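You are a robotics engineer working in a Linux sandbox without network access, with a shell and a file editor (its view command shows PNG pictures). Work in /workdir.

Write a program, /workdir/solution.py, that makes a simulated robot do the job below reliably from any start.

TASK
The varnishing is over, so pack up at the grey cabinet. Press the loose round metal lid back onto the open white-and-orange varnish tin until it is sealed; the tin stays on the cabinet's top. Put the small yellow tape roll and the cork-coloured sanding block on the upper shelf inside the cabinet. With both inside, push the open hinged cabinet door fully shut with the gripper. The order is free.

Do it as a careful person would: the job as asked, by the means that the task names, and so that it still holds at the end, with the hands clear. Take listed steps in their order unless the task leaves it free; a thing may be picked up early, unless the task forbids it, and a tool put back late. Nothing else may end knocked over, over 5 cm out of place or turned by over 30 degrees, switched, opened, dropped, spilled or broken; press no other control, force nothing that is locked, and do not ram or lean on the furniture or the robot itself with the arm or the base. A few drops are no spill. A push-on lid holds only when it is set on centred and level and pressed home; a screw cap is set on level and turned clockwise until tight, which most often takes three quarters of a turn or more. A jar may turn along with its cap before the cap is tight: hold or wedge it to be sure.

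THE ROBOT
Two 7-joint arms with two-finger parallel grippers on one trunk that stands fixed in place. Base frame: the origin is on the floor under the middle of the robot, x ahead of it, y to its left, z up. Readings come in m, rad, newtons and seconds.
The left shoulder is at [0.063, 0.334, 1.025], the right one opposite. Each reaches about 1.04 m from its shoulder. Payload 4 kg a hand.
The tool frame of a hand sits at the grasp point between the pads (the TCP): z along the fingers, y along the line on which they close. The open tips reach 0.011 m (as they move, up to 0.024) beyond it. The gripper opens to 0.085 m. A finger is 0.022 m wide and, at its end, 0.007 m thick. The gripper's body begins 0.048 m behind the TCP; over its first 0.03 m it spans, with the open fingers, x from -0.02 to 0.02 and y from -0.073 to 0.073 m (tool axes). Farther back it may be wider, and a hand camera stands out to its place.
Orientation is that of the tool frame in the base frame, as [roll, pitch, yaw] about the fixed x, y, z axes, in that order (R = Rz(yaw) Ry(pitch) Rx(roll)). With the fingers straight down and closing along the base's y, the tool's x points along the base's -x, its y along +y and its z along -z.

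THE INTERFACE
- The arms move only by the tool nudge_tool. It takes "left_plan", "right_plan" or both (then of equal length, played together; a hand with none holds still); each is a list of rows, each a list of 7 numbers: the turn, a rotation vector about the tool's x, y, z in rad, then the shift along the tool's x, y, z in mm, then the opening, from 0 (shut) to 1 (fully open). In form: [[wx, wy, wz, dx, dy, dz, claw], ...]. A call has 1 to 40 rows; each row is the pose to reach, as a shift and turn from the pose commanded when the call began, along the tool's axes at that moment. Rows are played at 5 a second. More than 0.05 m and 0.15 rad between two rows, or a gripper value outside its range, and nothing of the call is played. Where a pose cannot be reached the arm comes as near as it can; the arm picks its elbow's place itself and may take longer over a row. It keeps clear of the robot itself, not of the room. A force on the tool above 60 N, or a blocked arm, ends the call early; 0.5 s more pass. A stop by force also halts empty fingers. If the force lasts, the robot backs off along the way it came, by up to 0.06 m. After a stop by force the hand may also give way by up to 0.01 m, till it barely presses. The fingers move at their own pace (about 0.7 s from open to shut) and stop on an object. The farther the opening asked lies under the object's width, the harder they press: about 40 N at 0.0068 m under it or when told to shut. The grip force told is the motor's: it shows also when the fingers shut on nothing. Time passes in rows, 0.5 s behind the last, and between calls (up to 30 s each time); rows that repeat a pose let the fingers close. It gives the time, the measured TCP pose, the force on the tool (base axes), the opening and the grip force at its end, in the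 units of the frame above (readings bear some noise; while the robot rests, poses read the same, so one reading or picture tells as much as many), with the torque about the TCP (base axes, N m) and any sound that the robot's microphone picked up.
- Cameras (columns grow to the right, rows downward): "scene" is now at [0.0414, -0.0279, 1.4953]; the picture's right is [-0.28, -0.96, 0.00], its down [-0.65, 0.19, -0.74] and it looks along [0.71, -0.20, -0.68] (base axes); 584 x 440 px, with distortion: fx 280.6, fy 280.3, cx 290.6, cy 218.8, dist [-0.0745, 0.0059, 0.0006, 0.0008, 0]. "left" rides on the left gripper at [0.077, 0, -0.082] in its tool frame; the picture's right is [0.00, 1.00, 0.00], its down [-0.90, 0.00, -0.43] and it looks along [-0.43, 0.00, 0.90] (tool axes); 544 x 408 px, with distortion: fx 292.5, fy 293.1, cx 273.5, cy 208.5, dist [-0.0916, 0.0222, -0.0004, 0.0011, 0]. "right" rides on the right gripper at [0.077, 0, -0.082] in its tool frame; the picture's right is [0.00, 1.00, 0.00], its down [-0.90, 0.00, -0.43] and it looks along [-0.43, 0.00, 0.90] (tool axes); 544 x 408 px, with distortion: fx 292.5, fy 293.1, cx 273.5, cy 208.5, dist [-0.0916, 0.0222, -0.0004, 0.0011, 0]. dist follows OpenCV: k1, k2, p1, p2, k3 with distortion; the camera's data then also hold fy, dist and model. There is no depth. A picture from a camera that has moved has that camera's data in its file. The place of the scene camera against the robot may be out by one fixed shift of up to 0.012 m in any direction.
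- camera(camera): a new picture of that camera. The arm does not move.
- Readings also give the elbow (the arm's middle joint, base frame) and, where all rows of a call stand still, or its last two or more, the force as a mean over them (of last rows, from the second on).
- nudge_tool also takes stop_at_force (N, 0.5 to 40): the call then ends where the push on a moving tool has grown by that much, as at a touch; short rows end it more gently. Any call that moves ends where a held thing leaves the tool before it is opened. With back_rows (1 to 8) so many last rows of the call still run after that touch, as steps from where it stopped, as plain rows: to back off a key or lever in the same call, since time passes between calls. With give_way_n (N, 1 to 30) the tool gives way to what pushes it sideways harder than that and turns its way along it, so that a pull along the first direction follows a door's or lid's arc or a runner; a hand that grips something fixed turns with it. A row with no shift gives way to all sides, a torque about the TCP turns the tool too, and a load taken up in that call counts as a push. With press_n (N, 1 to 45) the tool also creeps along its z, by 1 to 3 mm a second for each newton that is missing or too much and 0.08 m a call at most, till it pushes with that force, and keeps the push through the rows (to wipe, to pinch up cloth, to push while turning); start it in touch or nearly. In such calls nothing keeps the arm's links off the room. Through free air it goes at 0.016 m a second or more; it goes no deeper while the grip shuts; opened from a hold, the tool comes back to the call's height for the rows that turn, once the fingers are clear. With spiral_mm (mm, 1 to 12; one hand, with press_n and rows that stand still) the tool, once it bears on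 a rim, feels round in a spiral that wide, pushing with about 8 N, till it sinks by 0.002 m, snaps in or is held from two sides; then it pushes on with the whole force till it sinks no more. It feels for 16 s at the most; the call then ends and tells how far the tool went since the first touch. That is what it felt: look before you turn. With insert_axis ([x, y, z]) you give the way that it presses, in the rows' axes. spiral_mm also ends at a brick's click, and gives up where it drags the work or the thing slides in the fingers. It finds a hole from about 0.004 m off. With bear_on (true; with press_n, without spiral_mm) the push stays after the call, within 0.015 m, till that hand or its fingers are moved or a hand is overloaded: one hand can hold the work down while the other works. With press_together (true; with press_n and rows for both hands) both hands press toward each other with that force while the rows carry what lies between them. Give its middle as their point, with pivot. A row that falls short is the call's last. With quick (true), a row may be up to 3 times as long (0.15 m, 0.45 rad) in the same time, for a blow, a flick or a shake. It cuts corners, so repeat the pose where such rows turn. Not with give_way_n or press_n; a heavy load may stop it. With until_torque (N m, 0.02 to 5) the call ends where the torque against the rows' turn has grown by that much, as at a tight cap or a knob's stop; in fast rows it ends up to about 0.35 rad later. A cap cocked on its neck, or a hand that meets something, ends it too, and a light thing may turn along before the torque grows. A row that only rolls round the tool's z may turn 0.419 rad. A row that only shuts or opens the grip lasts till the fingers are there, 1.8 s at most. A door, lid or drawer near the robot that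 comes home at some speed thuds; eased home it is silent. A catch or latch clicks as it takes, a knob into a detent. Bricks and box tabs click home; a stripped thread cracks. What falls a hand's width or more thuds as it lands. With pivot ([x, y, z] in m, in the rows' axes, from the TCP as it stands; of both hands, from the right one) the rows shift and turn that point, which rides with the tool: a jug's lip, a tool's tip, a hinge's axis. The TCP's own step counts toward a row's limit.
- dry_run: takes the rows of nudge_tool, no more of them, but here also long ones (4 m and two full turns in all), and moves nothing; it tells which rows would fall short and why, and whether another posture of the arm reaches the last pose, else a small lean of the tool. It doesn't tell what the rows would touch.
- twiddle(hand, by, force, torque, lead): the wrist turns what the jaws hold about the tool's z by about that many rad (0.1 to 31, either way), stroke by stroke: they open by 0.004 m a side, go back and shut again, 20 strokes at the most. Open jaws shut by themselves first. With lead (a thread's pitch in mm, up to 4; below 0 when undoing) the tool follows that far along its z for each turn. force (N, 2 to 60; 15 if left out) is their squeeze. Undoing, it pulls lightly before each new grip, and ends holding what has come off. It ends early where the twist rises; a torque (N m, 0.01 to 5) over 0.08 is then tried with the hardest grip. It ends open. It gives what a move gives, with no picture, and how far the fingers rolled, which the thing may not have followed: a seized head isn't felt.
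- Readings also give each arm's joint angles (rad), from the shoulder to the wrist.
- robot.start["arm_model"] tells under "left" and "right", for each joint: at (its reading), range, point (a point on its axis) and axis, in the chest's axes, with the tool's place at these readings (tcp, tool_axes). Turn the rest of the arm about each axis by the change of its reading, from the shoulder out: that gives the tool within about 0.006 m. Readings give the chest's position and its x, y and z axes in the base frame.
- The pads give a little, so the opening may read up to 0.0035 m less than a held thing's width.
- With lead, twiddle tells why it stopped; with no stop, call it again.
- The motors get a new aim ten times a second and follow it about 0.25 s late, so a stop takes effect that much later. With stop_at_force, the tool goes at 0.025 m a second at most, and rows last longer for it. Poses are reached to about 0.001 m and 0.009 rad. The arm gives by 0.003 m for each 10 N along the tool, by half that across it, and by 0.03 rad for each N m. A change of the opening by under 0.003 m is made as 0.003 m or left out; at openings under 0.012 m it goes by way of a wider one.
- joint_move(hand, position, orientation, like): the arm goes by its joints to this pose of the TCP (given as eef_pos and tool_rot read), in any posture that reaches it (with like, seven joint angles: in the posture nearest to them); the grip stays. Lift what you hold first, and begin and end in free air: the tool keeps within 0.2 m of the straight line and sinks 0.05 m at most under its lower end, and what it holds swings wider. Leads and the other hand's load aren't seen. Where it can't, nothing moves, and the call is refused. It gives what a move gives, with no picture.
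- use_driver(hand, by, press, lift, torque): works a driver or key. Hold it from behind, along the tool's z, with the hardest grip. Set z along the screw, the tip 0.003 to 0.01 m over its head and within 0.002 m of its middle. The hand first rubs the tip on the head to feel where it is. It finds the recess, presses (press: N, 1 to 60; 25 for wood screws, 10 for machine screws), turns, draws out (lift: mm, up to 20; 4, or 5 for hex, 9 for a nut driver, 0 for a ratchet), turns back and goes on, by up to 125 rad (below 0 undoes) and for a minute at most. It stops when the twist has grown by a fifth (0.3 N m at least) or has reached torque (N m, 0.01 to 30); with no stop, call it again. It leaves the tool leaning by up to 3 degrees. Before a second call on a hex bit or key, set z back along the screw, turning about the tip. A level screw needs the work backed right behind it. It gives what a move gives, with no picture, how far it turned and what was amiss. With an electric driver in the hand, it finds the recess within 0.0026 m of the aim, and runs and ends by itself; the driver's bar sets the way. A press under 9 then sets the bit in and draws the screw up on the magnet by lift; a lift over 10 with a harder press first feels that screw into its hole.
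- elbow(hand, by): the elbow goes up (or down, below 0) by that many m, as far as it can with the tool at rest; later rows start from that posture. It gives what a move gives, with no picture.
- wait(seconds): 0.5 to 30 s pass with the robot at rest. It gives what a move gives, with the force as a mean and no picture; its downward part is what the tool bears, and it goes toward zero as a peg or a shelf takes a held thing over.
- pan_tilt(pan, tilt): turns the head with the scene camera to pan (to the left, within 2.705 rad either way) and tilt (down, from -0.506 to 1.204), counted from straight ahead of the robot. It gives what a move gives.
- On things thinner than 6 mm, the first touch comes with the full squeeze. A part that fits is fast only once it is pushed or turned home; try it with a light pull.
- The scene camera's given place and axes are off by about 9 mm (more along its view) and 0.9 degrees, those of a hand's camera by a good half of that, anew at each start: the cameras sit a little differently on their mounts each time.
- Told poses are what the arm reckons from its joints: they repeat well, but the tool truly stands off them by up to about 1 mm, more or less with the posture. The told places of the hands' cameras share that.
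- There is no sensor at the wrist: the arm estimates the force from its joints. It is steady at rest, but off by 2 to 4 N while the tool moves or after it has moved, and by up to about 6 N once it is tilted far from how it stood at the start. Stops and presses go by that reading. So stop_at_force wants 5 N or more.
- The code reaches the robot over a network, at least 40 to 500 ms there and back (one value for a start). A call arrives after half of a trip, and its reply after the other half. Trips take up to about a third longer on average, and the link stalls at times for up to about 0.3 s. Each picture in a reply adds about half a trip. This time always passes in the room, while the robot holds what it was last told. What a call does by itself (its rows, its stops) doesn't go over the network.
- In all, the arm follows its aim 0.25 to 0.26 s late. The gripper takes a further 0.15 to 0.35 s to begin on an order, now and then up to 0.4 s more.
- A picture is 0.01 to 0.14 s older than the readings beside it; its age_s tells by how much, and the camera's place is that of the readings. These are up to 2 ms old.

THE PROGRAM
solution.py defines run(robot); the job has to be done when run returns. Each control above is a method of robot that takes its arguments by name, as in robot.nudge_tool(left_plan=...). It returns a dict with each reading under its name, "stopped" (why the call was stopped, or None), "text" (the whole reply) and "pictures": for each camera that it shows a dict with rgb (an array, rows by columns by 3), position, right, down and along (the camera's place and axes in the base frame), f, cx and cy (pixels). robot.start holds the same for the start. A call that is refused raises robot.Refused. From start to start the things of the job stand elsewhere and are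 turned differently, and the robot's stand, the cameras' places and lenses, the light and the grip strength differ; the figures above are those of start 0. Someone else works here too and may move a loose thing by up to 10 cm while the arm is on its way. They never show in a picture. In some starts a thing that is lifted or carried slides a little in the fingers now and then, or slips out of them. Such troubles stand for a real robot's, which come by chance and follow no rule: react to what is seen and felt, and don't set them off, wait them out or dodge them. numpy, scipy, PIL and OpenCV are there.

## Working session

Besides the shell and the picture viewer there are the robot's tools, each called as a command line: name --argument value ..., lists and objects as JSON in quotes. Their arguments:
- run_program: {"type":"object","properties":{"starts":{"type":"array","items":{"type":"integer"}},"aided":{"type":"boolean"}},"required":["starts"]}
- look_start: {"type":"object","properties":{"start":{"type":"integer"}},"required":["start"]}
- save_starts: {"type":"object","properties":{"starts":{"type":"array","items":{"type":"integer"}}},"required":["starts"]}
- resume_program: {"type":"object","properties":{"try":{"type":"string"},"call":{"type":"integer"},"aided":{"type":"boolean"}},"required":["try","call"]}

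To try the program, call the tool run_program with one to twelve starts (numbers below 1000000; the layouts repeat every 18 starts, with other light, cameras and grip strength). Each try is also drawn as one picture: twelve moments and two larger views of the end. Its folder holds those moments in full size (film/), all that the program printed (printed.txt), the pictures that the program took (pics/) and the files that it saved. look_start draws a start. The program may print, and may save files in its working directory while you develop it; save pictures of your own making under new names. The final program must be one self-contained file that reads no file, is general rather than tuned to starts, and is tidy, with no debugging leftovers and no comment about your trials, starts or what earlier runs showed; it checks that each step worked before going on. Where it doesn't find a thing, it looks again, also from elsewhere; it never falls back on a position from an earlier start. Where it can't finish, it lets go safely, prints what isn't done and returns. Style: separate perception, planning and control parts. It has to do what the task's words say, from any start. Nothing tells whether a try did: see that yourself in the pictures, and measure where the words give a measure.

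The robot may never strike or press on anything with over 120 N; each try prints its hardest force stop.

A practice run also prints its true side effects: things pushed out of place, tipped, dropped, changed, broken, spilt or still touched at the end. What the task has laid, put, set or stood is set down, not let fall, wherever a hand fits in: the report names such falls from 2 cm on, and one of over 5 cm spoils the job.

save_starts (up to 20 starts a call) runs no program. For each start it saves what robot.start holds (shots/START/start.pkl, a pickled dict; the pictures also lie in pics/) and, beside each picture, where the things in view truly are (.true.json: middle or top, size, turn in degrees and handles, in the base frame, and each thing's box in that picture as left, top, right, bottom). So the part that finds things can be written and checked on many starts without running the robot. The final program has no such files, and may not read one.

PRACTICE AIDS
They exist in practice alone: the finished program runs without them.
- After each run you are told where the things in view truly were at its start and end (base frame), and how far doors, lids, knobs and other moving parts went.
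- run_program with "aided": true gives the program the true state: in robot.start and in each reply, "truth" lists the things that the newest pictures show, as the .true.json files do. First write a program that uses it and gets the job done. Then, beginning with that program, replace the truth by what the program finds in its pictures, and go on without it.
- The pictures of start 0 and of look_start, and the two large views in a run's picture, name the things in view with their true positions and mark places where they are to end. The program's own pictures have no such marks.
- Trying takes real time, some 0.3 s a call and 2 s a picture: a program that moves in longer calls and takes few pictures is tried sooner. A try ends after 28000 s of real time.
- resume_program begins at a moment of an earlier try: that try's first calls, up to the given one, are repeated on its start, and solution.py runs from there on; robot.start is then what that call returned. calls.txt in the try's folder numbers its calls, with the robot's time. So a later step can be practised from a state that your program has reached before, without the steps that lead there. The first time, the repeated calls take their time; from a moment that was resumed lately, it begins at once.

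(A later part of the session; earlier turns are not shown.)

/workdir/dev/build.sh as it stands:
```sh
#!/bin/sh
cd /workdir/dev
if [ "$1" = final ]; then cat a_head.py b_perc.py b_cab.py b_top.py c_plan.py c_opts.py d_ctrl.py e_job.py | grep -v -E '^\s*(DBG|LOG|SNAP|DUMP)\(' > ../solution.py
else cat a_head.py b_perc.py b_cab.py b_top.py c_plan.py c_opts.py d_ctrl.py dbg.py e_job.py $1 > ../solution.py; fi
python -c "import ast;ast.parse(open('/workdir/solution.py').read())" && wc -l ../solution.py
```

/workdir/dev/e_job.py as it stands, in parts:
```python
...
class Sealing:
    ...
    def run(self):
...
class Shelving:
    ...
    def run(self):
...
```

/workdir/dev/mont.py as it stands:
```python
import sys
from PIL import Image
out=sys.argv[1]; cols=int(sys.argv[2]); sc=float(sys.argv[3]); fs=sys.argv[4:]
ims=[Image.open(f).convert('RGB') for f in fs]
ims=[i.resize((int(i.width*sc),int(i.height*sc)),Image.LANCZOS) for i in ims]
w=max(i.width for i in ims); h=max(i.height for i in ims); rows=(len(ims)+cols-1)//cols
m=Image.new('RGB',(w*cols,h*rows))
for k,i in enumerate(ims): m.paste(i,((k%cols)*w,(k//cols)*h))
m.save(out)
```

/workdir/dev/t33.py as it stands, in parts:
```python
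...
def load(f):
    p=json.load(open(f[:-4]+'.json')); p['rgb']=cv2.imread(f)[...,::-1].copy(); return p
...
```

```bash
cd /workdir/dev; python dig.py 032; cd ../runs; for s in 84 89; do grep -B7 'TROUBLE' 032_start$s/log.txt | cut -c1-200; done; grep -B4 'TROUBLE' 032_start82/log.txt | cut -c1-200
```

```text
t78 tR/0.0 OK bR/0.03 OK door-2T L L P <press snap> END
t79 tL/0.03 tL/0.0 OK bR/0.0 OK door-4T blind-push L L P <press snap> END
t80 tR/0.0 OK bL/0.0STAGE bL/0.0 OK door-2T blind-push L L P <press snap> END
t81 tL/0.0 OK bL/0.0 OK door-4T blind-push L L P <press snap> END
t82 tR/0.0 [it slipped out of the finger] tR/0.0 [it slipped out of the finger] tR/0.0 OK bL/0.03STAGE bL/0.0STAGE bR/0.0 OK door-1T L L P <press snap> END
t83 tR/0.0 OK bL/0.015 noroute bL/0.015 OK door-1T blind-push L L P <press snap> END
t84 tL/0.015 tL/0.0 [the fingers missed it] tL/0.0 OK bR/0.0 OK door-3T blind-push L L P <press snap> END
t85 tR/0.015 OK bL/0.0 no-block [it no longer lay where it wa] bL/0.0 OK door-2T blind-push L L P <press snap> END
t86 tL/0.015 tL/0.0 OK bR/0.015 OK door-3T blind-push L L P <press snap> END
t87 tR/0.0 OK bL/0.0STAGE bR/0.0 OK door-2T blind-push L L P <press snap | stopp> {press<press<centre the arm was blocked;} END
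t88 tL/0.015 tL/0.0 OK bL/0.0 OK door-2T blind-push L L P <press snap> END
t89 tL/0.015 tL/0.0 [the fingers missed it] tL/0.0 OK bL/0.015 noroute bL/0.015 OK door-3T blind-push L L P <press snap> END
   . l 128.8 swing<begin<fetch<run [0.666  0.3484 0.9892] err [-0.4 -0.1  0. ] 0.004 F [1.1, 2.0, -0.3] w 0.0852 0.2 
study tape (array([0.673 , 0.3485, 0.9   ]), np.float64(0.91), np.float64(0.0014)) tin(0.754 0.079 146 s0.79 d48) lid(0.455 0.264 149 s0.94 d2) tape(0.673 0.348 -168 s0.91 d1) block(0.337 0.429 93 s0.
   . l 131.3 go<pick<fetch [0.666  0.3485 0.9892] err [-0.  0.  0.] 0.004 F [1.0, 1.8, -0.4] w 0.0852 0.1 
   . l 134.5 feel<pick<fetch [0.6658 0.3482 0.9246] err [-0.2 -0.3  0.4] 0.003 F [1.2, 1.7, 0.0] w 0.0852 0.2 
   . l 136.5 grip<pick<fetch<run [0.6658 0.3485 0.9251] err [-0.2  0.   0.9] 0.002 F [0.9, 0.8, 2.1] w 0.0 18.5 
   . l 138.5 grip<pick<fetch<run [0.6658 0.3482 0.9237] err [-0.2 -0.3 -0.5] 0.005 F [0.4, 1.2, 1.7] w 0.0852 0.1 
   . l 139.7 pick<fetch<run [0.6658 0.3482 0.9892] err [-0.2 -0.3  0. ] 0.004 F [0.8, 2.1, -0.7] w 0.0852 0.0 
TROUBLE Traceback (most recent call last):
   . l 130.8 swing<begin<fetch<run [0.6185 0.5023 0.9887] err [-0.4 -0.4 -0.5] 0.002 F [-1.3, 0.2, -0.1] w 0.0852 0.0 
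study tape (array([0.6236, 0.5064, 0.9   ]), np.float64(0.9), np.float64(0.0015)) tin(0.653 0.216 113 s0.80 d13) lid(0.396 0.396 79 s0.96 d2) tape(0.624 0.506 88 s0.90 d1) block(0.274 0.498 141 s0.97 
   . l 132.5 go<pick<fetch [0.618  0.5022 0.9893] err [-0.3  0.3  0.1] 0.004 F [-1.5, 0.4, -0.2] w 0.0852 0.1 
   . l 135.8 feel<pick<fetch [0.6178 0.5023 0.9233] err [-0.5  0.4 -0.9] 0.003 F [0.3, -1.0, 1.4] w 0.0852 0.0 
   . l 138.1 grip<pick<fetch<run [0.6181 0.5024 0.9256] err [-0.2  0.5  1.4] 0.003 F [-0.3, 0.2, 4.5] w 0.0 16.9 
   . l 140.1 grip<pick<fetch<run [0.6182 0.5016 0.9244] err [-0.1 -0.3  0.2] 0.003 F [0.4, -0.5, 0.6] w 0.0852 0.1 
   . l 141.4 pick<fetch<run [0.6182 0.5014 0.9891] err [-0.1 -0.5 -0.1] 0.004 F [0.4, -0.3, -0.5] w 0.0852 0.1 
TROUBLE Traceback (most recent call last):
   . r 83.0 feel<pick<fetch [0.8977 0.0798 0.9217] err [ 0.3  0.5 -0. ] 0.003 F [-3.4, -0.7, 1.3] w 0.0852 0.1 
   . r 84.9 grip<pick<fetch<run [0.8977 0.0795 0.9219] err [0.3 0.2 0.2] 0.003 F [-3.5, -0.7, 1.2] w 0.0615 23.6 
held: gripped (array([0.0004, 0.0016, 0.    ]), np.float64(0.9155982905982906))
   . r 87.4 go<fetch<run [0.8978 0.0787 0.9865] err [ 0.4 -0.6 -0.2] 0.001 F [-1.8, 0.2, 1.4] w 0.0124 2.0 stopped in row 3 (right hand): the held thing left the tool; the commanded pose is now the me
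TROUBLE Traceback (most recent call last):
--
   . r 117.5 feel<pick<fetch [0.9003 0.07   0.9207] err [-0.3 -0.3 -1. ] 0.004 F [-1.8, 0.1, 0.0] w 0.0852 0.0 
   . r 119.5 grip<pick<fetch<run [0.9007 0.0702 0.9214] err [ 0.1 -0.1 -0.3] 0.003 F [-1.5, -0.1, 0.3] w 0.0612 23.4 
held: gripped (array([0.0003, 0.0014, 0.    ]), np.float64(0.9003215434083601))
   . r 122.0 go<fetch<run [0.9003 0.0704 0.9859] err [-0.3  0.1 -0.8] 0.005 F [-2.3, -0.2, 0.9] w 0.002 1.7 stopped in row 3 (right hand): the held thing left the tool; the commanded pose is now the m
TROUBLE Traceback (most recent call last):
```

```bash
cd /workdir/runs; for s in 84 89; do grep '^study tape' 032_start$s/log.txt | cut -c1-50; echo; done; cat ../dev/b_cab.py
```

```text
study tape (array([0.6744, 0.3495, 0.9   ]), np.fl
study tape (array([0.6746, 0.3489, 0.9   ]), np.fl
study tape (array([0.6735, 0.348 , 0.9   ]), np.fl
study tape (array([0.6733, 0.3485, 0.9   ]), np.fl
study tape (array([0.673 , 0.3485, 0.9   ]), np.fl
study tape (array([0.622 , 0.2976, 0.9   ]), np.fl
study tape (array([0.6233, 0.2988, 0.9   ]), np.fl
study tape (array([0.6225, 0.2971, 0.9   ]), np.fl

study tape (array([0.6247, 0.5058, 0.9   ]), np.fl
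study tape (array([0.6245, 0.5055, 0.9   ]), np.fl
study tape (array([0.6242, 0.5063, 0.9   ]), np.fl
study tape (array([0.6242, 0.5071, 0.9   ]), np.fl
study tape (array([0.6236, 0.5064, 0.9   ]), np.fl
study tape (array([0.579 , 0.4273, 0.9   ]), np.fl
study tape (array([0.5798, 0.4285, 0.9   ]), np.fl
study tape (array([0.5795, 0.4273, 0.9   ]), np.fl



DIRECTIONS = 12             # in which a picture is searched for edges

# Straight edges as (start, end): the cabinet's in its frame, the door's as they lie with it shut, from its hinge.
BODY_EDGES = [((0, -HALF_WIDTH, TOP_Z), (0, HALF_WIDTH, TOP_Z)),
              ((0, -HALF_WIDTH, TOP_Z), (DEPTH, -HALF_WIDTH, TOP_Z)),
              ((0, HALF_WIDTH, TOP_Z), (DEPTH, HALF_WIDTH, TOP_Z)),
              ((DEPTH, -HALF_WIDTH, TOP_Z), (DEPTH, HALF_WIDTH, TOP_Z)),
              ((0, HINGE_V, TOP_Z - TOP_THICKNESS), (0, 0, TOP_Z - TOP_THICKNESS)),
              ((0, 0, FLOOR_Z), (0, 0, DOOR_TOP)),
              ((0, HINGE_V, FLOOR_Z), (0, 0, FLOOR_Z)),
              ((SHELF_FRONT, HINGE_V, SHELF_Z), (SHELF_FRONT, -0.03, SHELF_Z))]
DOOR_EDGES = [((0, 0, DOOR_TOP), (0, DOOR_WIDTH, DOOR_TOP)),
              ((DOOR_THICKNESS, 0, DOOR_TOP), (DOOR_THICKNESS, DOOR_WIDTH, DOOR_TOP)),
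              ((DOOR_THICKNESS, DOOR_WIDTH, FLOOR_Z), (DOOR_THICKNESS, DOOR_WIDTH, DOOR_TOP)),
              ((DOOR_THICKNESS, 0, FLOOR_Z), (DOOR_THICKNESS, DOOR_WIDTH, FLOOR_Z))]


def dashes(edges, spacing):
    """Short dashes (start, end) along the edges; upright edges get half as many."""
    found = []
    for start, end in np.array(edges, float):
        count = int(np.linalg.norm((end - start) * [1, 1, 0.5]) / spacing) + 1
        found += [(point, point + 0.005 * unit(end - start))
                  for point in start + np.outer((np.arange(count) + 0.5) / count, end - start)]
    return np.array(found)


def turned(points, angles):
    """The points (..., dashes, 2, 3) turned about z by each of the angles."""
    cos, sin = np.cos(angles)[:, None, None], np.sin(angles)[:, None, None]
    x, y, z = np.moveaxis(points, -1, 0)
    return np.stack([cos * x - sin * y, sin * x + cos * y, z + 0 * cos], axis=-1)


def cabinet_dashes(poses, spacing):
    """The dashes of the cabinet's edges for each pose (x, y, yaw, door angle)."""
    body = dashes(BODY_EDGES, spacing)
    door = turned(dashes(DOOR_EDGES, spacing), poses[:, 3]) + [0, HINGE_V, 0]
    local = np.concatenate([np.broadcast_to(body, (len(poses), *body.shape)), door], axis=1)
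    return turned(local, poses[:, 2]) + (poses[:, :3] * [1, 1, 0])[:, None, None]


class Edges:
    """How clearly a view shows an edge, for each pixel and each direction."""

    def __init__(self, view, length=5.0):
        self.view = view
        grey = np.log(view.rgb.mean(axis=2) + 10)
        x, y = np.meshgrid(*[np.arange(-12, 13)] * 2)
        self.strength = np.empty((DIRECTIONS, *grey.shape), np.float32)
        for k in range(DIRECTIONS):
            cos, sin, _ = level(np.pi * k / DIRECTIONS)
            along, across = cos * x + sin * y, cos * y - sin * x
            kernel = across * np.exp(-0.5 * (along / length) ** 2 - 0.5 * (across / 0.9) ** 2)
            step = np.abs(cv2.filter2D(grey, -1, kernel / np.maximum(kernel, 0).sum()))
            self.strength[k] = np.sqrt(step) * np.minimum(1, step / (cv2.dilate(step, np.ones((3, 3))) + 1e-6)) ** 0.5
        self.strength = np.tanh(self.strength / 0.4)
        self.maps = {}

    def within_reach(self, reach):
        """The strongest edge within so many pixels, less what is usual round there."""
        if reach not in self.maps:
            disc = cv2.getStructuringElement(cv2.MORPH_ELLIPSE, (2 * reach + 1,) * 2)
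            maps = [cv2.dilate(strength * self.view.free, disc) for strength in self.strength]
            self.maps[reach] = np.array([(m - cv2.blur(m, (41 + 6 * reach,) * 2)) * self.view.free for m in maps])
        return self.maps[reach]

    def support(self, dashes, reach):
        """How well the picture bears out each dash; 0 for those that it does not show."""
        pixels, inside = self.view.project(dashes)
        run = pixels[..., 1, :] - pixels[..., 0, :]
        direction = np.round(np.arctan2(run[..., 1], run[..., 0]) * DIRECTIONS / np.pi) % DIRECTIONS
        where = np.array([direction, pixels[..., 0, 1], pixels[..., 0, 0]])
        return map_coordinates(self.within_reach(reach), where, order=int(reach == 0)) * inside[..., 0]


def climb(score, poses, spread, reaches):
    """Improve poses by trying ever nearer ones round the best; score(poses, reach) rates them."""
    random = np.random.default_rng(0)
    for reach in reaches:
        poses = np.vstack([poses, poses[random.integers(len(poses), size=600)] + random.normal(size=(600, len(spread))) * spread])
        scores = score(poses, reach)
        poses, spread = poses[np.argsort(-scores)[:12]], np.multiply(spread, 0.7)
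    return poses[0], scores.max()


def cabinet_score(edges, spacing):
    def score(poses, reach):
        parts = np.array_split(poses, len(poses) // 3000 + 1)
        support = [sum(e.support(cabinet_dashes(part, spacing), reach) for e in edges).mean(axis=1) for part in parts]
        return np.concatenate(support) * (poses[:, 3] > 0.3)
    return score


def find_cabinet(views):
    """Search for the cabinet anywhere within reach in front of the robot; also tell how well it shows."""
    edges = [Edges(view) for view in views]
    u, v, yaw = np.mgrid[0.25:0.96:0.035, -0.65:0.4:0.035, -0.9:1.25:0.06].reshape(3, -1)
    poses = np.column_stack([u * np.cos(yaw) - v * np.sin(yaw), u * np.sin(yaw) + v * np.cos(yaw), yaw, np.full(len(u), 1.6)])
    poses = poses[np.argsort(-cabinet_score(edges, 0.07)(poses, 6))[:400]]
    poses = np.vstack([poses * [1, 1, 1, 0] + [0, 0, 0, door] for door in np.arange(0.4, 1.9, 0.1)])
    score = cabinet_score(edges, 0.035)
    poses, best = poses[np.argsort(-score(poses, 5))], []
    while len(poses) and len(best) < 6:
        best.append(climb(score, poses[:1], (0.015, 0.015, 0.03, 0.08), (4, 3, 2, 1, 1, 0, 0)))
        poses = poses[np.abs((poses - poses[0]) / [0.05, 0.05, 0.1, 0.3]).max(axis=1) > 1]
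    pose, clearness = max(best, key=lambda found: found[1])
    return Cabinet(*pose), clearness


def refine_cabinet(views, cabinet):
    """Fit the cabinet to close views, starting from a place that is off by a few centimetres."""
    guess = np.array([[*cabinet.origin[:2], cabinet.yaw, cabinet.door]])
    pose, clearness = climb(cabinet_score([Edges(view) for view in views], 0.015), guess,
                            (0.015, 0.015, 0.02, 0.04), (6, 4, 3, 2, 1, 1, 0, 0, 0, 0))
    return Cabinet(*pose), clearness


def door_angle(view, cabinet):
    """The angle at which a view from above shows the door's top edge stand out; None if it shows none."""
    angles = np.radians(np.arange(4, 110, 0.5))
    top_edges = cabinet.place(turned(dashes(DOOR_EDGES[:2], 0.01), angles) + [0, HINGE_V, 0])
    shown = view.lookup(view.free.astype(np.float32), top_edges[..., 0, :]).sum(axis=1)
    clearness = Edges(view).support(top_edges, 1).sum(axis=1) / np.maximum(shown, top_edges.shape[1] / 2)
    return angles[np.argmax(clearness)] if clearness.max() > 0.25 else None
```

View /workdir/runs/032_start82/film.png

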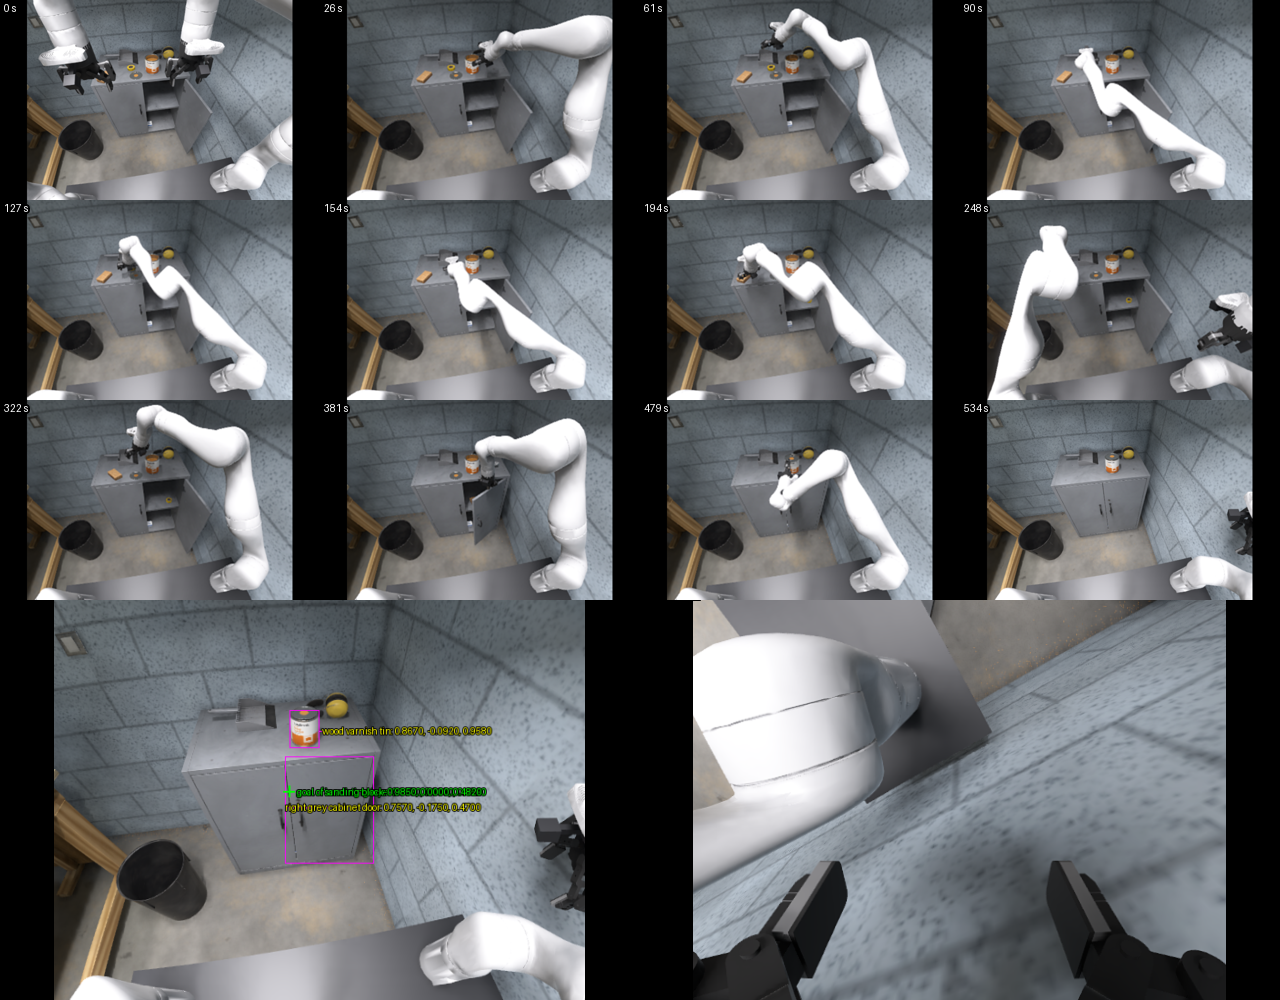

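```bash
cd /workdir/dev; ./build.sh final; python unused.py; grep -n -i -E 'DBG|LOG\(|DUMP|open\(|pickle|truth|start [0-9]|trial' ../solution.py; grep -n 'print(' ../solution.py; grep -n -B2 -A2 -E '^$' ../solution.py | grep -c . ; python - <<'E'
import re
s=open('/workdir/solution.py').read()
print([s[:m.start()].count('\n') for m in re.finditer(r'\n{4,}',s)])
E
cp ../solution.py final_1.py
```

```text
2038 ../solution.py
undefined []
longest [126, 126, 126, 128, 128, 128, 129, 129, 130, 130, 130, 130] 0 0
443:        grey = np.log(view.rgb.mean(axis=2) + 10)
543:    grey = np.log(cv2.GaussianBlur(view.rgb.mean(axis=2), (0, 0), 0.6) + 10)
574:        shade = np.log(smooth + 10) - np.log(cv2.medianBlur(smooth.astype(np.uint8), 61) + 10.0)
2016:            print(f"To get {task.aim}: {trouble}.")
2028:        print(f"Nothing is done: {trouble}.")
2038:        print(f"{'Done' if task.done else 'Not done'}: {task.aim}.")
1413
[391, 998]
```

```bash
cd /workdir/dev; cat >> build.sh <<'E'
python - <<'P'
import re
s=open('/workdir/solution.py').read(); open('/workdir/solution.py','w').write(re.sub(r'\n{4,}','\n\n\n',s))
P
E
./build.sh final; python unused.py; sed -n 1985,2040p ../solution.py; cp ../solution.py final_1.py; md5sum ../solution.py
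```

```text
2038 ../solution.py
undefined []
longest [126, 126, 126, 128, 128, 128, 129, 129, 130, 130, 130, 130] 0 0
                                                 more=door_solids(cabinet, 0.0), touch=("door",)).poses
        hand, sounds_before = worker.hand, len(body.sounds)

        def gap():
            return (shut.p - body.pose(hand).p) @ cabinet.inward

        body.grip(hand, 0.0)
        body.move(hand, *arc, speed=0.05)
        body.feel(hand, shifted(shut, cabinet.inward * 0.008), 7)
        for force in (18, 30, 44):
            if gap() < (0.004 if body.heard("click", sounds_before) else 0.0):
                break
            body.press(hand, cabinet.inward, force)
        left_open = gap()
        body.move(hand, shifted(shut, -cabinet.inward * (left_open + 0.08)))
        body.grip(hand, FULL_OPENING)
        cabinet.door = left_open / DOOR_WIDTH if left_open > 0.004 else 0.0


def pursue(worker, task, hand, troubles):
    """Try a task a few times, beginning with that hand."""
    for attempt in range(6):
        try:
            worker.empty_hand()
            if attempt == 0 or worker.hand is None:
                worker.work_with(hand)
            task.run()
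            return
        except troubles as trouble:
            print(f"To get {task.aim}: {trouble}.")
            if isinstance(trouble, (NoWay, NotFound)):
                return


def run(robot):
    worker, troubles = Worker(robot), (Trouble, robot.Refused)
    shelving, shutting = [Shelving(worker, "tape"), Shelving(worker, "block")], Shutting(worker)
    tasks = [*shelving, shutting, Sealing(worker)]
    try:
        worker.locate_cabinet()
    except troubles as trouble:
        print(f"Nothing is done: {trouble}.")
        return
    for hand in ("right", "left", "right"):
        for task in tasks:
            if not task.done and (task is not shutting or all(each.done for each in shelving)):
                pursue(worker, task, hand, troubles)
    with suppress(*troubles):
        worker.empty_hand()
        worker.park(worker.hand or "right")
    for task in tasks:
        print(f"{'Done' if task.done else 'Not done'}: {task.aim}.")
aebbe97b524638322763205ef2d2af13  ../solution.py
```

run_program --starts '[1000,1001,1002,1003,1004,1005,1006,1007,1008,1009,1010,1011]'

```text
start 1000: the program ran to its end; ended at 566 s after 201 calls; force stops 0; side effects: none; picture: runs/033_start1000/film.png
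truly, at the start (base frame, m): wood varnish tin middle [0.858, -0.091, 0.958], turned -96.0 degrees; insulating tape middle [0.907, 0.078, 0.909], turned -116.0 degrees; top grey cabinet shelf top [0.985, 0.0, 0.482], turned -90.0 degrees; sanding block middle [0.817, 0.278, 0.915], turned 151.0 degrees; right grey cabinet door middle [0.575, -0.371, 0.47], turned to 100.0 degrees (shut 0.0, open 105.0)
truly, at the end (base frame, m): wood varnish tin middle [0.867, -0.094, 0.958], turned -98.0 degrees; sanding block middle [0.866, -0.096, 0.497], turned -165.0 degrees; right grey cabinet door middle [0.757, -0.175, 0.47], turned to -0.0 degrees (shut 0.0, open 105.0)
truly, parts that move: right grey cabinet door turns from 0 (shut) to 105 (open) degrees: 100 at the start, -0 to 100 on the way, -0 at the end; left grey cabinet door turns from 0 (shut) to 105 (open) degrees: 0 at the start, 0 to 0 on the way, 0 at the end
To get the tape on the upper shelf: it slid in the fingers.
Done: the tape on the upper shelf.
Done: the block on the upper shelf.
Done: the door shut.
Done: the lid pressed onto the tin.

start 1001: the program ran to its end; ended at 423 s after 154 calls; force stops 0; side effects: none; picture: runs/033_start1001/film.png
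truly, at the start (base frame, m): wood varnish tin middle [0.817, -0.021, 0.958], turned 43.0 degrees; insulating tape middle [0.779, 0.113, 0.909], turned -14.0 degrees; sanding block middle [0.412, 0.371, 0.915], turned 154.0 degrees; right grey cabinet door middle [0.739, -0.28, 0.47], turned to 100.0 degrees (shut 0.0, open 105.0); lid middle [0.588, 0.204, 0.902], turned -45.0 degrees; dustpan middle [0.687, 0.473, 0.932], turned -45.0 degrees
truly, at the end (base frame, m): wood varnish tin middle [0.828, -0.019, 0.958], turned 42.0 degrees; insulating tape middle [0.864, 0.004, 0.491], turned 16.0 degrees; top grey cabinet shelf top [0.767, 0.273, 0.482], turned -45.0 degrees; sanding block middle [0.777, 0.141, 0.497], turned 45.0 degrees; right grey cabinet door middle [0.729, -0.012, 0.47], turned to -0.0 degrees (shut 0.0, open 105.0)
truly, parts that move: right grey cabinet door turns from 0 (shut) to 105 (open) degrees: 100 at the start, -0 to 100 on the way, -0 at the end; left grey cabinet door turns from 0 (shut) to 105 (open) degrees: 0 at the start, 0 to 0 on the way, 0 at the end
Done: the tape on the upper shelf.
Done: the block on the upper shelf.
Done: the door shut.
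Done: the lid pressed onto the tin.

start 1002: the program ran to its end; ended at 446 s after 174 calls; force stops 0; side effects: none; picture: runs/033_start1002/film.png
truly, at the start (base frame, m): wood varnish tin middle [0.721, 0.067, 0.958], turned -125.0 degrees; insulating tape middle [0.675, 0.349, 0.909], turned 60.0 degrees; top grey cabinet shelf top [0.626, 0.343, 0.482], turned -45.0 degrees; sanding block middle [0.337, 0.428, 0.915], turned -87.0 degrees; right grey cabinet door middle [0.598, -0.209, 0.47], turned to 100.0 degrees (shut 0.0, open 105.0); lid middle [0.456, 0.265, 0.902], turned -45.0 degrees; dustpan middle [0.555, 0.534, 0.932], turned -45.0 degrees
truly, at the end (base frame, m): wood varnish tin middle [0.727, 0.069, 0.958], turned -125.0 degrees; insulating tape middle [0.749, 0.1, 0.491], turned 74.0 degrees; top grey cabinet shelf top [0.626, 0.343, 0.482], turned -45.0 degrees; right grey cabinet door middle [0.588, 0.058, 0.47], turned to -0.0 degrees (shut 0.0, open 105.0)
truly, parts that move: right grey cabinet door turns from 0 (shut) to 105 (open) degrees: 100 at the start, -0 to 100 on the way, -0 at the end; left grey cabinet door turns from 0 (shut) to 105 (open) degrees: 0 at the start, 0 to 0 on the way, 0 at the end
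To get the tape on the upper shelf: it slipped out of the fingers.
Done: the tape on the upper shelf.
Done: the block on the upper shelf.
Done: the door shut.
Done: the lid pressed onto the tin.

start 1003: the program ran to its end; ended at 442 s after 168 calls; force stops 0; side effects: none; picture: runs/033_start1003/film.png
truly, at the start (base frame, m): wood varnish tin middle [0.728, -0.038, 0.958], turned 6.0 degrees; insulating tape middle [0.772, 0.225, 0.909], turned 95.0 degrees; top grey cabinet shelf top [0.626, 0.202, 0.482], turned -45.0 degrees; sanding block middle [0.316, 0.271, 0.915], turned 10.0 degrees; right grey cabinet door middle [0.598, -0.351, 0.47], turned to 100.0 degrees (shut 0.0, open 105.0); lid middle [0.514, 0.104, 0.902], turned -45.0 degrees; dustpan middle [0.611, 0.371, 0.932], turned -45.0 degrees
truly, at the end (base frame, m): wood varnish tin middle [0.734, -0.032, 0.958], turned 5.0 degrees; insulating tape middle [0.636, 0.013, 0.491], turned 121.0 degrees; top grey cabinet shelf top [0.626, 0.202, 0.482], turned -45.0 degrees; sanding block middle [0.723, -0.068, 0.497], turned -165.0 degrees; right grey cabinet door middle [0.588, -0.083, 0.47], turned to -0.0 degrees (shut 0.0, open 105.0)
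truly, parts that move: right grey cabinet door turns from 0 (shut) to 105 (open) degrees: 100 at the start, -0 to 100 on the way, -0 at the end; left grey cabinet door turns from 0 (shut) to 105 (open) degrees: 0 at the start, 0 to 0 on the way, 0 at the end; light switch rocker turns from -7 (shut) to 7 (open) degrees: 7 at the start, 7 to 7 on the way, 7 at the end
Done: the tape on the upper shelf.
Done: the block on the upper shelf.
Done: the door shut.
Done: the lid pressed onto the tin.

start 1004: the program ran to its end; ended at 536 s after 202 calls; force stops 0; side effects: none; picture: runs/033_start1004/film.png
truly, at the start (base frame, m): wood varnish tin middle [0.684, 0.068, 0.958], turned 54.0 degrees; insulating tape middle [0.732, 0.212, 0.909], turned 132.0 degrees; sanding block middle [0.394, 0.231, 0.915], turned -150.0 degrees; right grey cabinet door middle [0.669, -0.35, 0.47], turned to 100.0 degrees (shut 0.0, open 105.0); lid middle [0.524, 0.127, 0.902], turned -45.0 degrees; dustpan middle [0.623, 0.395, 0.932], turned -45.0 degrees
truly, at the end (base frame, m): wood varnish tin middle [0.691, 0.076, 0.958], turned 55.0 degrees; sanding block middle [0.765, -0.038, 0.497], turned -135.0 degrees; right grey cabinet door middle [0.659, -0.083, 0.47], turned to -0.0 degrees (shut 0.0, open 105.0)
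truly, parts that move: right grey cabinet door turns from 0 (shut) to 105 (open) degrees: 100 at the start, -0 to 100 on the way, -0 at the end; left grey cabinet door turns from 0 (shut) to 105 (open) degrees: 0 at the start, 0 to 0 on the way, 0 at the end; light switch rocker turns from -7 (shut) to 7 (open) degrees: 7 at the start, 7 to 7 on the way, 7 at the end
To get the tape on the upper shelf: it slipped out of the fingers.
To get the block on the upper shelf: the fingers missed it.
Done: the tape on the upper shelf.
Done: the block on the upper shelf.
Done: the door shut.
Done: the lid pressed onto the tin.

start 1005: the program ran to its end; ended at 450 s after 173 calls; force stops 0; side effects: none; picture: runs/033_start1005/film.png
truly, at the start (base frame, m): wood varnish tin middle [0.926, -0.003, 0.958], turned -140.0 degrees; insulating tape middle [0.637, 0.244, 0.909], turned 178.0 degrees; sanding block middle [0.499, 0.341, 0.915], turned 25.0 degrees; right grey cabinet door middle [0.739, -0.28, 0.47], turned to 100.0 degrees (shut 0.0, open 105.0)
truly, at the end (base frame, m): wood varnish tin middle [0.934, 0.001, 0.958], turned -140.0 degrees; sanding block middle [0.867, 0.005, 0.497], turned 31.0 degrees; right grey cabinet door middle [0.729, -0.012, 0.47], turned to -0.0 degrees (shut 0.0, open 105.0)
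truly, parts that move: right grey cabinet door turns from 0 (shut) to 105 (open) degrees: 100 at the start, 0 to 100 on the way, -0 at the end; left grey cabinet door turns from 0 (shut) to 105 (open) degrees: 0 at the start, 0 to 0 on the way, 0 at the end
To get the tape on the upper shelf: it no longer lay where it was seen.
Done: the tape on the upper shelf.
Done: the block on the upper shelf.
Done: the door shut.
Done: the lid pressed onto the tin.

start 1006: the program ran to its end; ended at 547 s after 199 calls; force stops 0; side effects: none; picture: runs/033_start1006/film.png
truly, at the start (base frame, m): wood varnish tin middle [0.759, -0.036, 0.958], turned 22.0 degrees; insulating tape middle [0.71, 0.294, 0.909], turned -40.0 degrees; sanding block middle [0.381, 0.411, 0.915], turned -33.0 degrees; right grey cabinet door middle [0.598, -0.28, 0.47], turned to 100.0 degrees (shut 0.0, open 105.0); lid middle [0.462, 0.188, 0.902], turned -45.0 degrees; dustpan middle [0.562, 0.457, 0.932], turned -45.0 degrees
truly, at the end (base frame, m): wood varnish tin middle [0.77, -0.035, 0.958], turned 23.0 degrees; right grey cabinet door middle [0.588, -0.013, 0.47], turned to -0.0 degrees (shut 0.0, open 105.0)
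truly, parts that move: right grey cabinet door turns from 0 (shut) to 105 (open) degrees: 100 at the start, -0 to 100 on the way, -0 at the end; left grey cabinet door turns from 0 (shut) to 105 (open) degrees: 0 at the start, 0 to 0 on the way, 0 at the end
To get the block on the upper shelf: it slipped out of the fingers.
Done: the tape on the upper shelf.
Done: the block on the upper shelf.
Done: the door shut.
Done: the lid pressed onto the tin.

start 1007: the program ran to its end; ended at 443 s after 172 calls; force stops 0; side effects: none; picture: runs/033_start1007/film.png
truly, at the start (base frame, m): wood varnish tin middle [0.653, 0.214, 0.958], turned -164.0 degrees; insulating tape middle [0.625, 0.505, 0.909], turned 173.0 degrees; top grey cabinet shelf top [0.626, 0.414, 0.482], turned -45.0 degrees; sanding block middle [0.276, 0.495, 0.915], turned -39.0 degrees; right grey cabinet door middle [0.598, -0.139, 0.47], turned to 100.0 degrees (shut 0.0, open 105.0); lid middle [0.397, 0.395, 0.902], turned -45.0 degrees; dustpan middle [0.496, 0.664, 0.932], turned -45.0 degrees
truly, at the end (base frame, m): wood varnish tin middle [0.658, 0.217, 0.958], turned -164.0 degrees; insulating tape middle [0.695, 0.174, 0.491], turned 119.0 degrees; top grey cabinet shelf top [0.626, 0.414, 0.482], turned -45.0 degrees; sanding block middle [0.634, 0.285, 0.497], turned -119.0 degrees; right grey cabinet door middle [0.588, 0.129, 0.47], turned to -0.0 degrees (shut 0.0, open 105.0)
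truly, parts that move: right grey cabinet door turns from 0 (shut) to 105 (open) degrees: 100 at the start, 0 to 100 on the way, -0 at the end; left grey cabinet door turns from 0 (shut) to 105 (open) degrees: 0 at the start, 0 to 0 on the way, 0 at the end
Done: the tape on the upper shelf.
Done: the block on the upper shelf.
Done: the door shut.
Done: the lid pressed onto the tin.

start 1008: the program ran to its end; ended at 415 s after 165 calls; force stops 0; side effects: none; picture: runs/033_start1008/film.png
truly, at the start (base frame, m): wood varnish tin middle [0.726, -0.083, 0.958], turned -153.0 degrees; insulating tape middle [0.921, -0.055, 0.909], turned 48.0 degrees; top grey cabinet shelf top [0.885, 0.0, 0.482], turned -90.0 degrees; sanding block middle [0.725, 0.286, 0.915], turned -143.0 degrees; right grey cabinet door middle [0.475, -0.371, 0.47], turned to 100.0 degrees (shut 0.0, open 105.0)
truly, at the end (base frame, m): wood varnish tin middle [0.736, -0.083, 0.958], turned -152.0 degrees; insulating tape middle [0.765, -0.098, 0.491], turned 78.0 degrees; top grey cabinet shelf top [0.885, 0.0, 0.482], turned -90.0 degrees; right grey cabinet door middle [0.657, -0.175, 0.47], turned to -0.0 degrees (shut 0.0, open 105.0)
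truly, parts that move: right grey cabinet door turns from 0 (shut) to 105 (open) degrees: 100 at the start, -0 to 100 on the way, -0 at the end; left grey cabinet door turns from 0 (shut) to 105 (open) degrees: 0 at the start, 0 to 0 on the way, 0 at the end
Done: the tape on the upper shelf.
Done: the block on the upper shelf.
Done: the door shut.
Done: the lid pressed onto the tin.

start 1009: the program ran to its end; ended at 365 s after 140 calls; force stops 0; side effects: none; picture: runs/033_start1009/film.png
truly, at the start (base frame, m): wood varnish tin middle [0.728, 0.001, 0.958], turned 168.0 degrees; insulating tape middle [0.735, 0.229, 0.909], turned 58.0 degrees; sanding block middle [0.424, 0.323, 0.915], turned 88.0 degrees; right grey cabinet door middle [0.669, -0.35, 0.47], turned to 100.0 degrees (shut 0.0, open 105.0); lid middle [0.518, 0.132, 0.902], turned -45.0 degrees; dustpan middle [0.617, 0.401, 0.932], turned -45.0 degrees
truly, at the end (base frame, m): wood varnish tin middle [0.732, 0.009, 0.958], turned 169.0 degrees; insulating tape middle [0.795, -0.065, 0.491], turned 59.0 degrees; sanding block middle [0.705, 0.072, 0.497], turned 60.0 degrees; right grey cabinet door middle [0.659, -0.083, 0.47], turned to -0.0 degrees (shut 0.0, open 105.0)
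truly, parts that move: right grey cabinet door turns from 0 (shut) to 105 (open) degrees: 100 at the start, -0 to 100 on the way, -0 at the end; left grey cabinet door turns from 0 (shut) to 105 (open) degrees: 0 at the start, 0 to 0 on the way, 0 at the end; light switch rocker turns from -7 (shut) to 7 (open) degrees: 7 at the start, 7 to 7 on the way, 7 at the end
Done: the tape on the upper shelf.
Done: the block on the upper shelf.
Done: the door shut.
Done: the lid pressed onto the tin.

start 1010: the program ran to its end; ended at 438 s after 161 calls; force stops 0; side effects: none; picture: runs/033_start1010/film.png
truly, at the start (base frame, m): wood varnish tin middle [0.653, 0.077, 0.958], turned 8.0 degrees; insulating tape middle [0.57, 0.219, 0.909], turned 132.0 degrees; top grey cabinet shelf top [0.626, 0.272, 0.482], turned -45.0 degrees; sanding block middle [0.398, 0.34, 0.915], turned -43.0 degrees; right grey cabinet door middle [0.598, -0.28, 0.47], turned to 100.0 degrees (shut 0.0, open 105.0); lid middle [0.44, 0.211, 0.902], turned -45.0 degrees; dustpan middle [0.539, 0.48, 0.932], turned -45.0 degrees
truly, at the end (base frame, m): wood varnish tin middle [0.662, 0.082, 0.958], turned 7.0 degrees; right grey cabinet door middle [0.588, -0.012, 0.47], turned to -0.0 degrees (shut 0.0, open 105.0)
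truly, parts that move: right grey cabinet door turns from 0 (shut) to 105 (open) degrees: 100 at the start, -0 to 100 on the way, -0 at the end; left grey cabinet door turns from 0 (shut) to 105 (open) degrees: 0 at the start, 0 to 0 on the way, 0 at the end
To get the tape on the upper shelf: it no longer lay where it was seen.
Done: the tape on the upper shelf.
Done: the block on the upper shelf.
Done: the door shut.
Done: the lid pressed onto the tin.

start 1011: the program ran to its end; ended at 391 s after 140 calls; force stops 0; side effects: none; picture: runs/033_start1011/film.png
truly, at the start (base frame, m): wood varnish tin middle [0.73, -0.431, 0.958], turned -126.0 degrees; insulating tape middle [0.929, -0.306, 0.909], turned 1.0 degrees; top grey cabinet shelf top [0.835, -0.35, 0.482], turned -90.0 degrees; sanding block middle [0.682, -0.083, 0.915], turned -172.0 degrees; right grey cabinet door middle [0.425, -0.721, 0.47], turned to 100.0 degrees (shut 0.0, open 105.0)
truly, at the end (base frame, m): wood varnish tin middle [0.736, -0.439, 0.958], turned -127.0 degrees; insulating tape middle [0.714, -0.61, 0.491], turned 6.0 degrees; sanding block middle [0.751, -0.449, 0.497], turned -165.0 degrees; right grey cabinet door middle [0.607, -0.525, 0.47], turned to -0.0 degrees (shut 0.0, open 105.0)
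truly, parts that move: right grey cabinet door turns from 0 (shut) to 105 (open) degrees: 100 at the start, -0 to 100 on the way, -0 at the end; left grey cabinet door turns from 0 (shut) to 105 (open) degrees: 0 at the start, 0 to 0 on the way, 0 at the end
Done: the tape on the upper shelf.
Done: the block on the upper shelf.
Done: the door shut.
Done: the lid pressed onto the tin.
```

```bash
cd /workdir/dev; ls ../runs/033_start1000/film; cat > chk.py <<'E'
import sys,glob,json,numpy as np,subprocess
A=[]
for d in sorted(glob.glob('/workdir/runs/'+sys.argv[1]+'*')):
    c=[]
    for f in sorted(glob.glob(d+'/pics/*.json')):
        p=json.load(open(f))
        if p['position'][2]<0.9: c.append(f[:-5]+'.png')
    A.append(c[-1])
print([a[14:] for a in A])
subprocess.run(['python','mont.py','/tmp/m.png','4','0.68',*A])
E
python chk.py 033; grep -h -c . ../runs/033_*/calls.txt | tr '\n' ' '; tail -12 ../runs/033_start1000/calls.txt
```

```text
00_0s.png
01_35s.png
02_71s.png
03_106s.png
04_128s.png
05_169s.png
06_217s.png
07_275s.png
08_327s.png
09_409s.png
10_479s.png
11_566s.png
['033_start1000/pics/158_right.png', '033_start1001/pics/102_left.png', '033_start1002/pics/127_right.png', '033_start1003/pics/114_left.png', '033_start1004/pics/160_right.png', '033_start1005/pics/128_right.png', '033_start1006/pics/145_left.png', '033_start1007/pics/116_left.png', '033_start1008/pics/112_right.png', '033_start1009/pics/089_right.png', '033_start1010/pics/106_left.png', '033_start1011/pics/086_right.png']
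196 154 174 168 201 173 196 172 164 139 161 140 185 534.9 s nudge_tool
186 540.1 s joint_move
187 541.9 s joint_move
188 542.3 s camera
189 545.2 s joint_move
190 547.8 s nudge_tool
191 550.1 s nudge_tool
192 553.4 s nudge_tool
193 555.4 s nudge_tool
194 557.8 s nudge_tool
195 561.9 s joint_move
196 565.3 s joint_move
```

View /tmp/m.png

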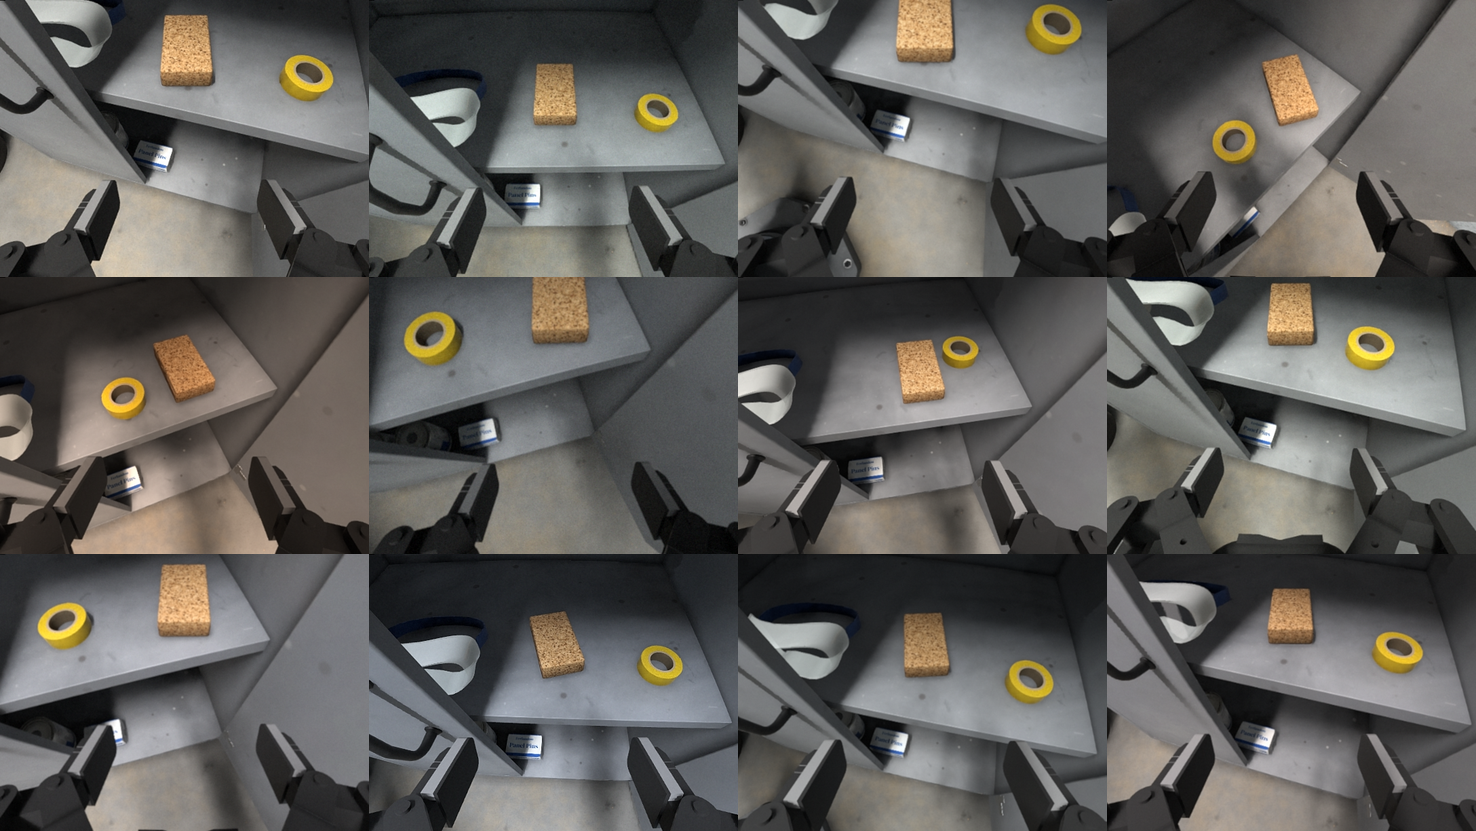

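```bash
cd /workdir; md5sum solution.py dev/final_1.py; wc -l solution.py; python -m py_compile solution.py && echo compiled; ls -d runs/033_*; ls runs/033_start1000 runs/033_start1000/film; grep -nE "open\(|imwrite|truth|pickle|np\.save|np\.load" solution.py | head
```

```text
aebbe97b524638322763205ef2d2af13  solution.py
aebbe97b524638322763205ef2d2af13  dev/final_1.py
2036 solution.py
compiled
runs/033_start1000
runs/033_start1001
runs/033_start1002
runs/033_start1003
runs/033_start1004
runs/033_start1005
runs/033_start1006
runs/033_start1007
runs/033_start1008
runs/033_start1009
runs/033_start1010
runs/033_start1011
runs/033_start1000:
calls.txt
film
film.png
pics
printed.txt
solution.py

runs/033_start1000/film:
00_0s.png
01_35s.png
02_71s.png
03_106s.png
04_128s.png
05_169s.png
06_217s.png
07_275s.png
08_327s.png
09_409s.png
10_479s.png
11_566s.png
```

```bash
cd /workdir; python - <<'E'
import glob
from PIL import Image, ImageDraw
ims=[]
for d in sorted(glob.glob('runs/033_start*')):
    f=sorted(glob.glob(d+'/film/11_*.png'))[-1]
    im=Image.open(f).convert('RGB')
    im=im.resize((520,int(520*im.height/im.width)))
    ImageDraw.Draw(im).text((4,4),d[-4:],fill=(255,0,0))
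    ims.append(im)
w,h=ims[0].size
M=Image.new('RGB',(w*4,h*3))
for i,im in enumerate(ims): M.paste(im,((i%4)*w,(i//4)*h))
M.save('/tmp/ends.png'); print(M.size)
E
for d in runs/033_start*; do cmp $d/solution.py solution.py && echo -n "same "; tail -1 $d/printed.txt; done
```

```text
(2080, 975)
same Done: the lid pressed onto the tin.
same Done: the lid pressed onto the tin.
same Done: the lid pressed onto the tin.
same Done: the lid pressed onto the tin.
same Done: the lid pressed onto the tin.
same Done: the lid pressed onto the tin.
same Done: the lid pressed onto the tin.
same Done: the lid pressed onto the tin.
same Done: the lid pressed onto the tin.
same Done: the lid pressed onto the tin.
same Done: the lid pressed onto the tin.
same Done: the lid pressed onto the tin.
```

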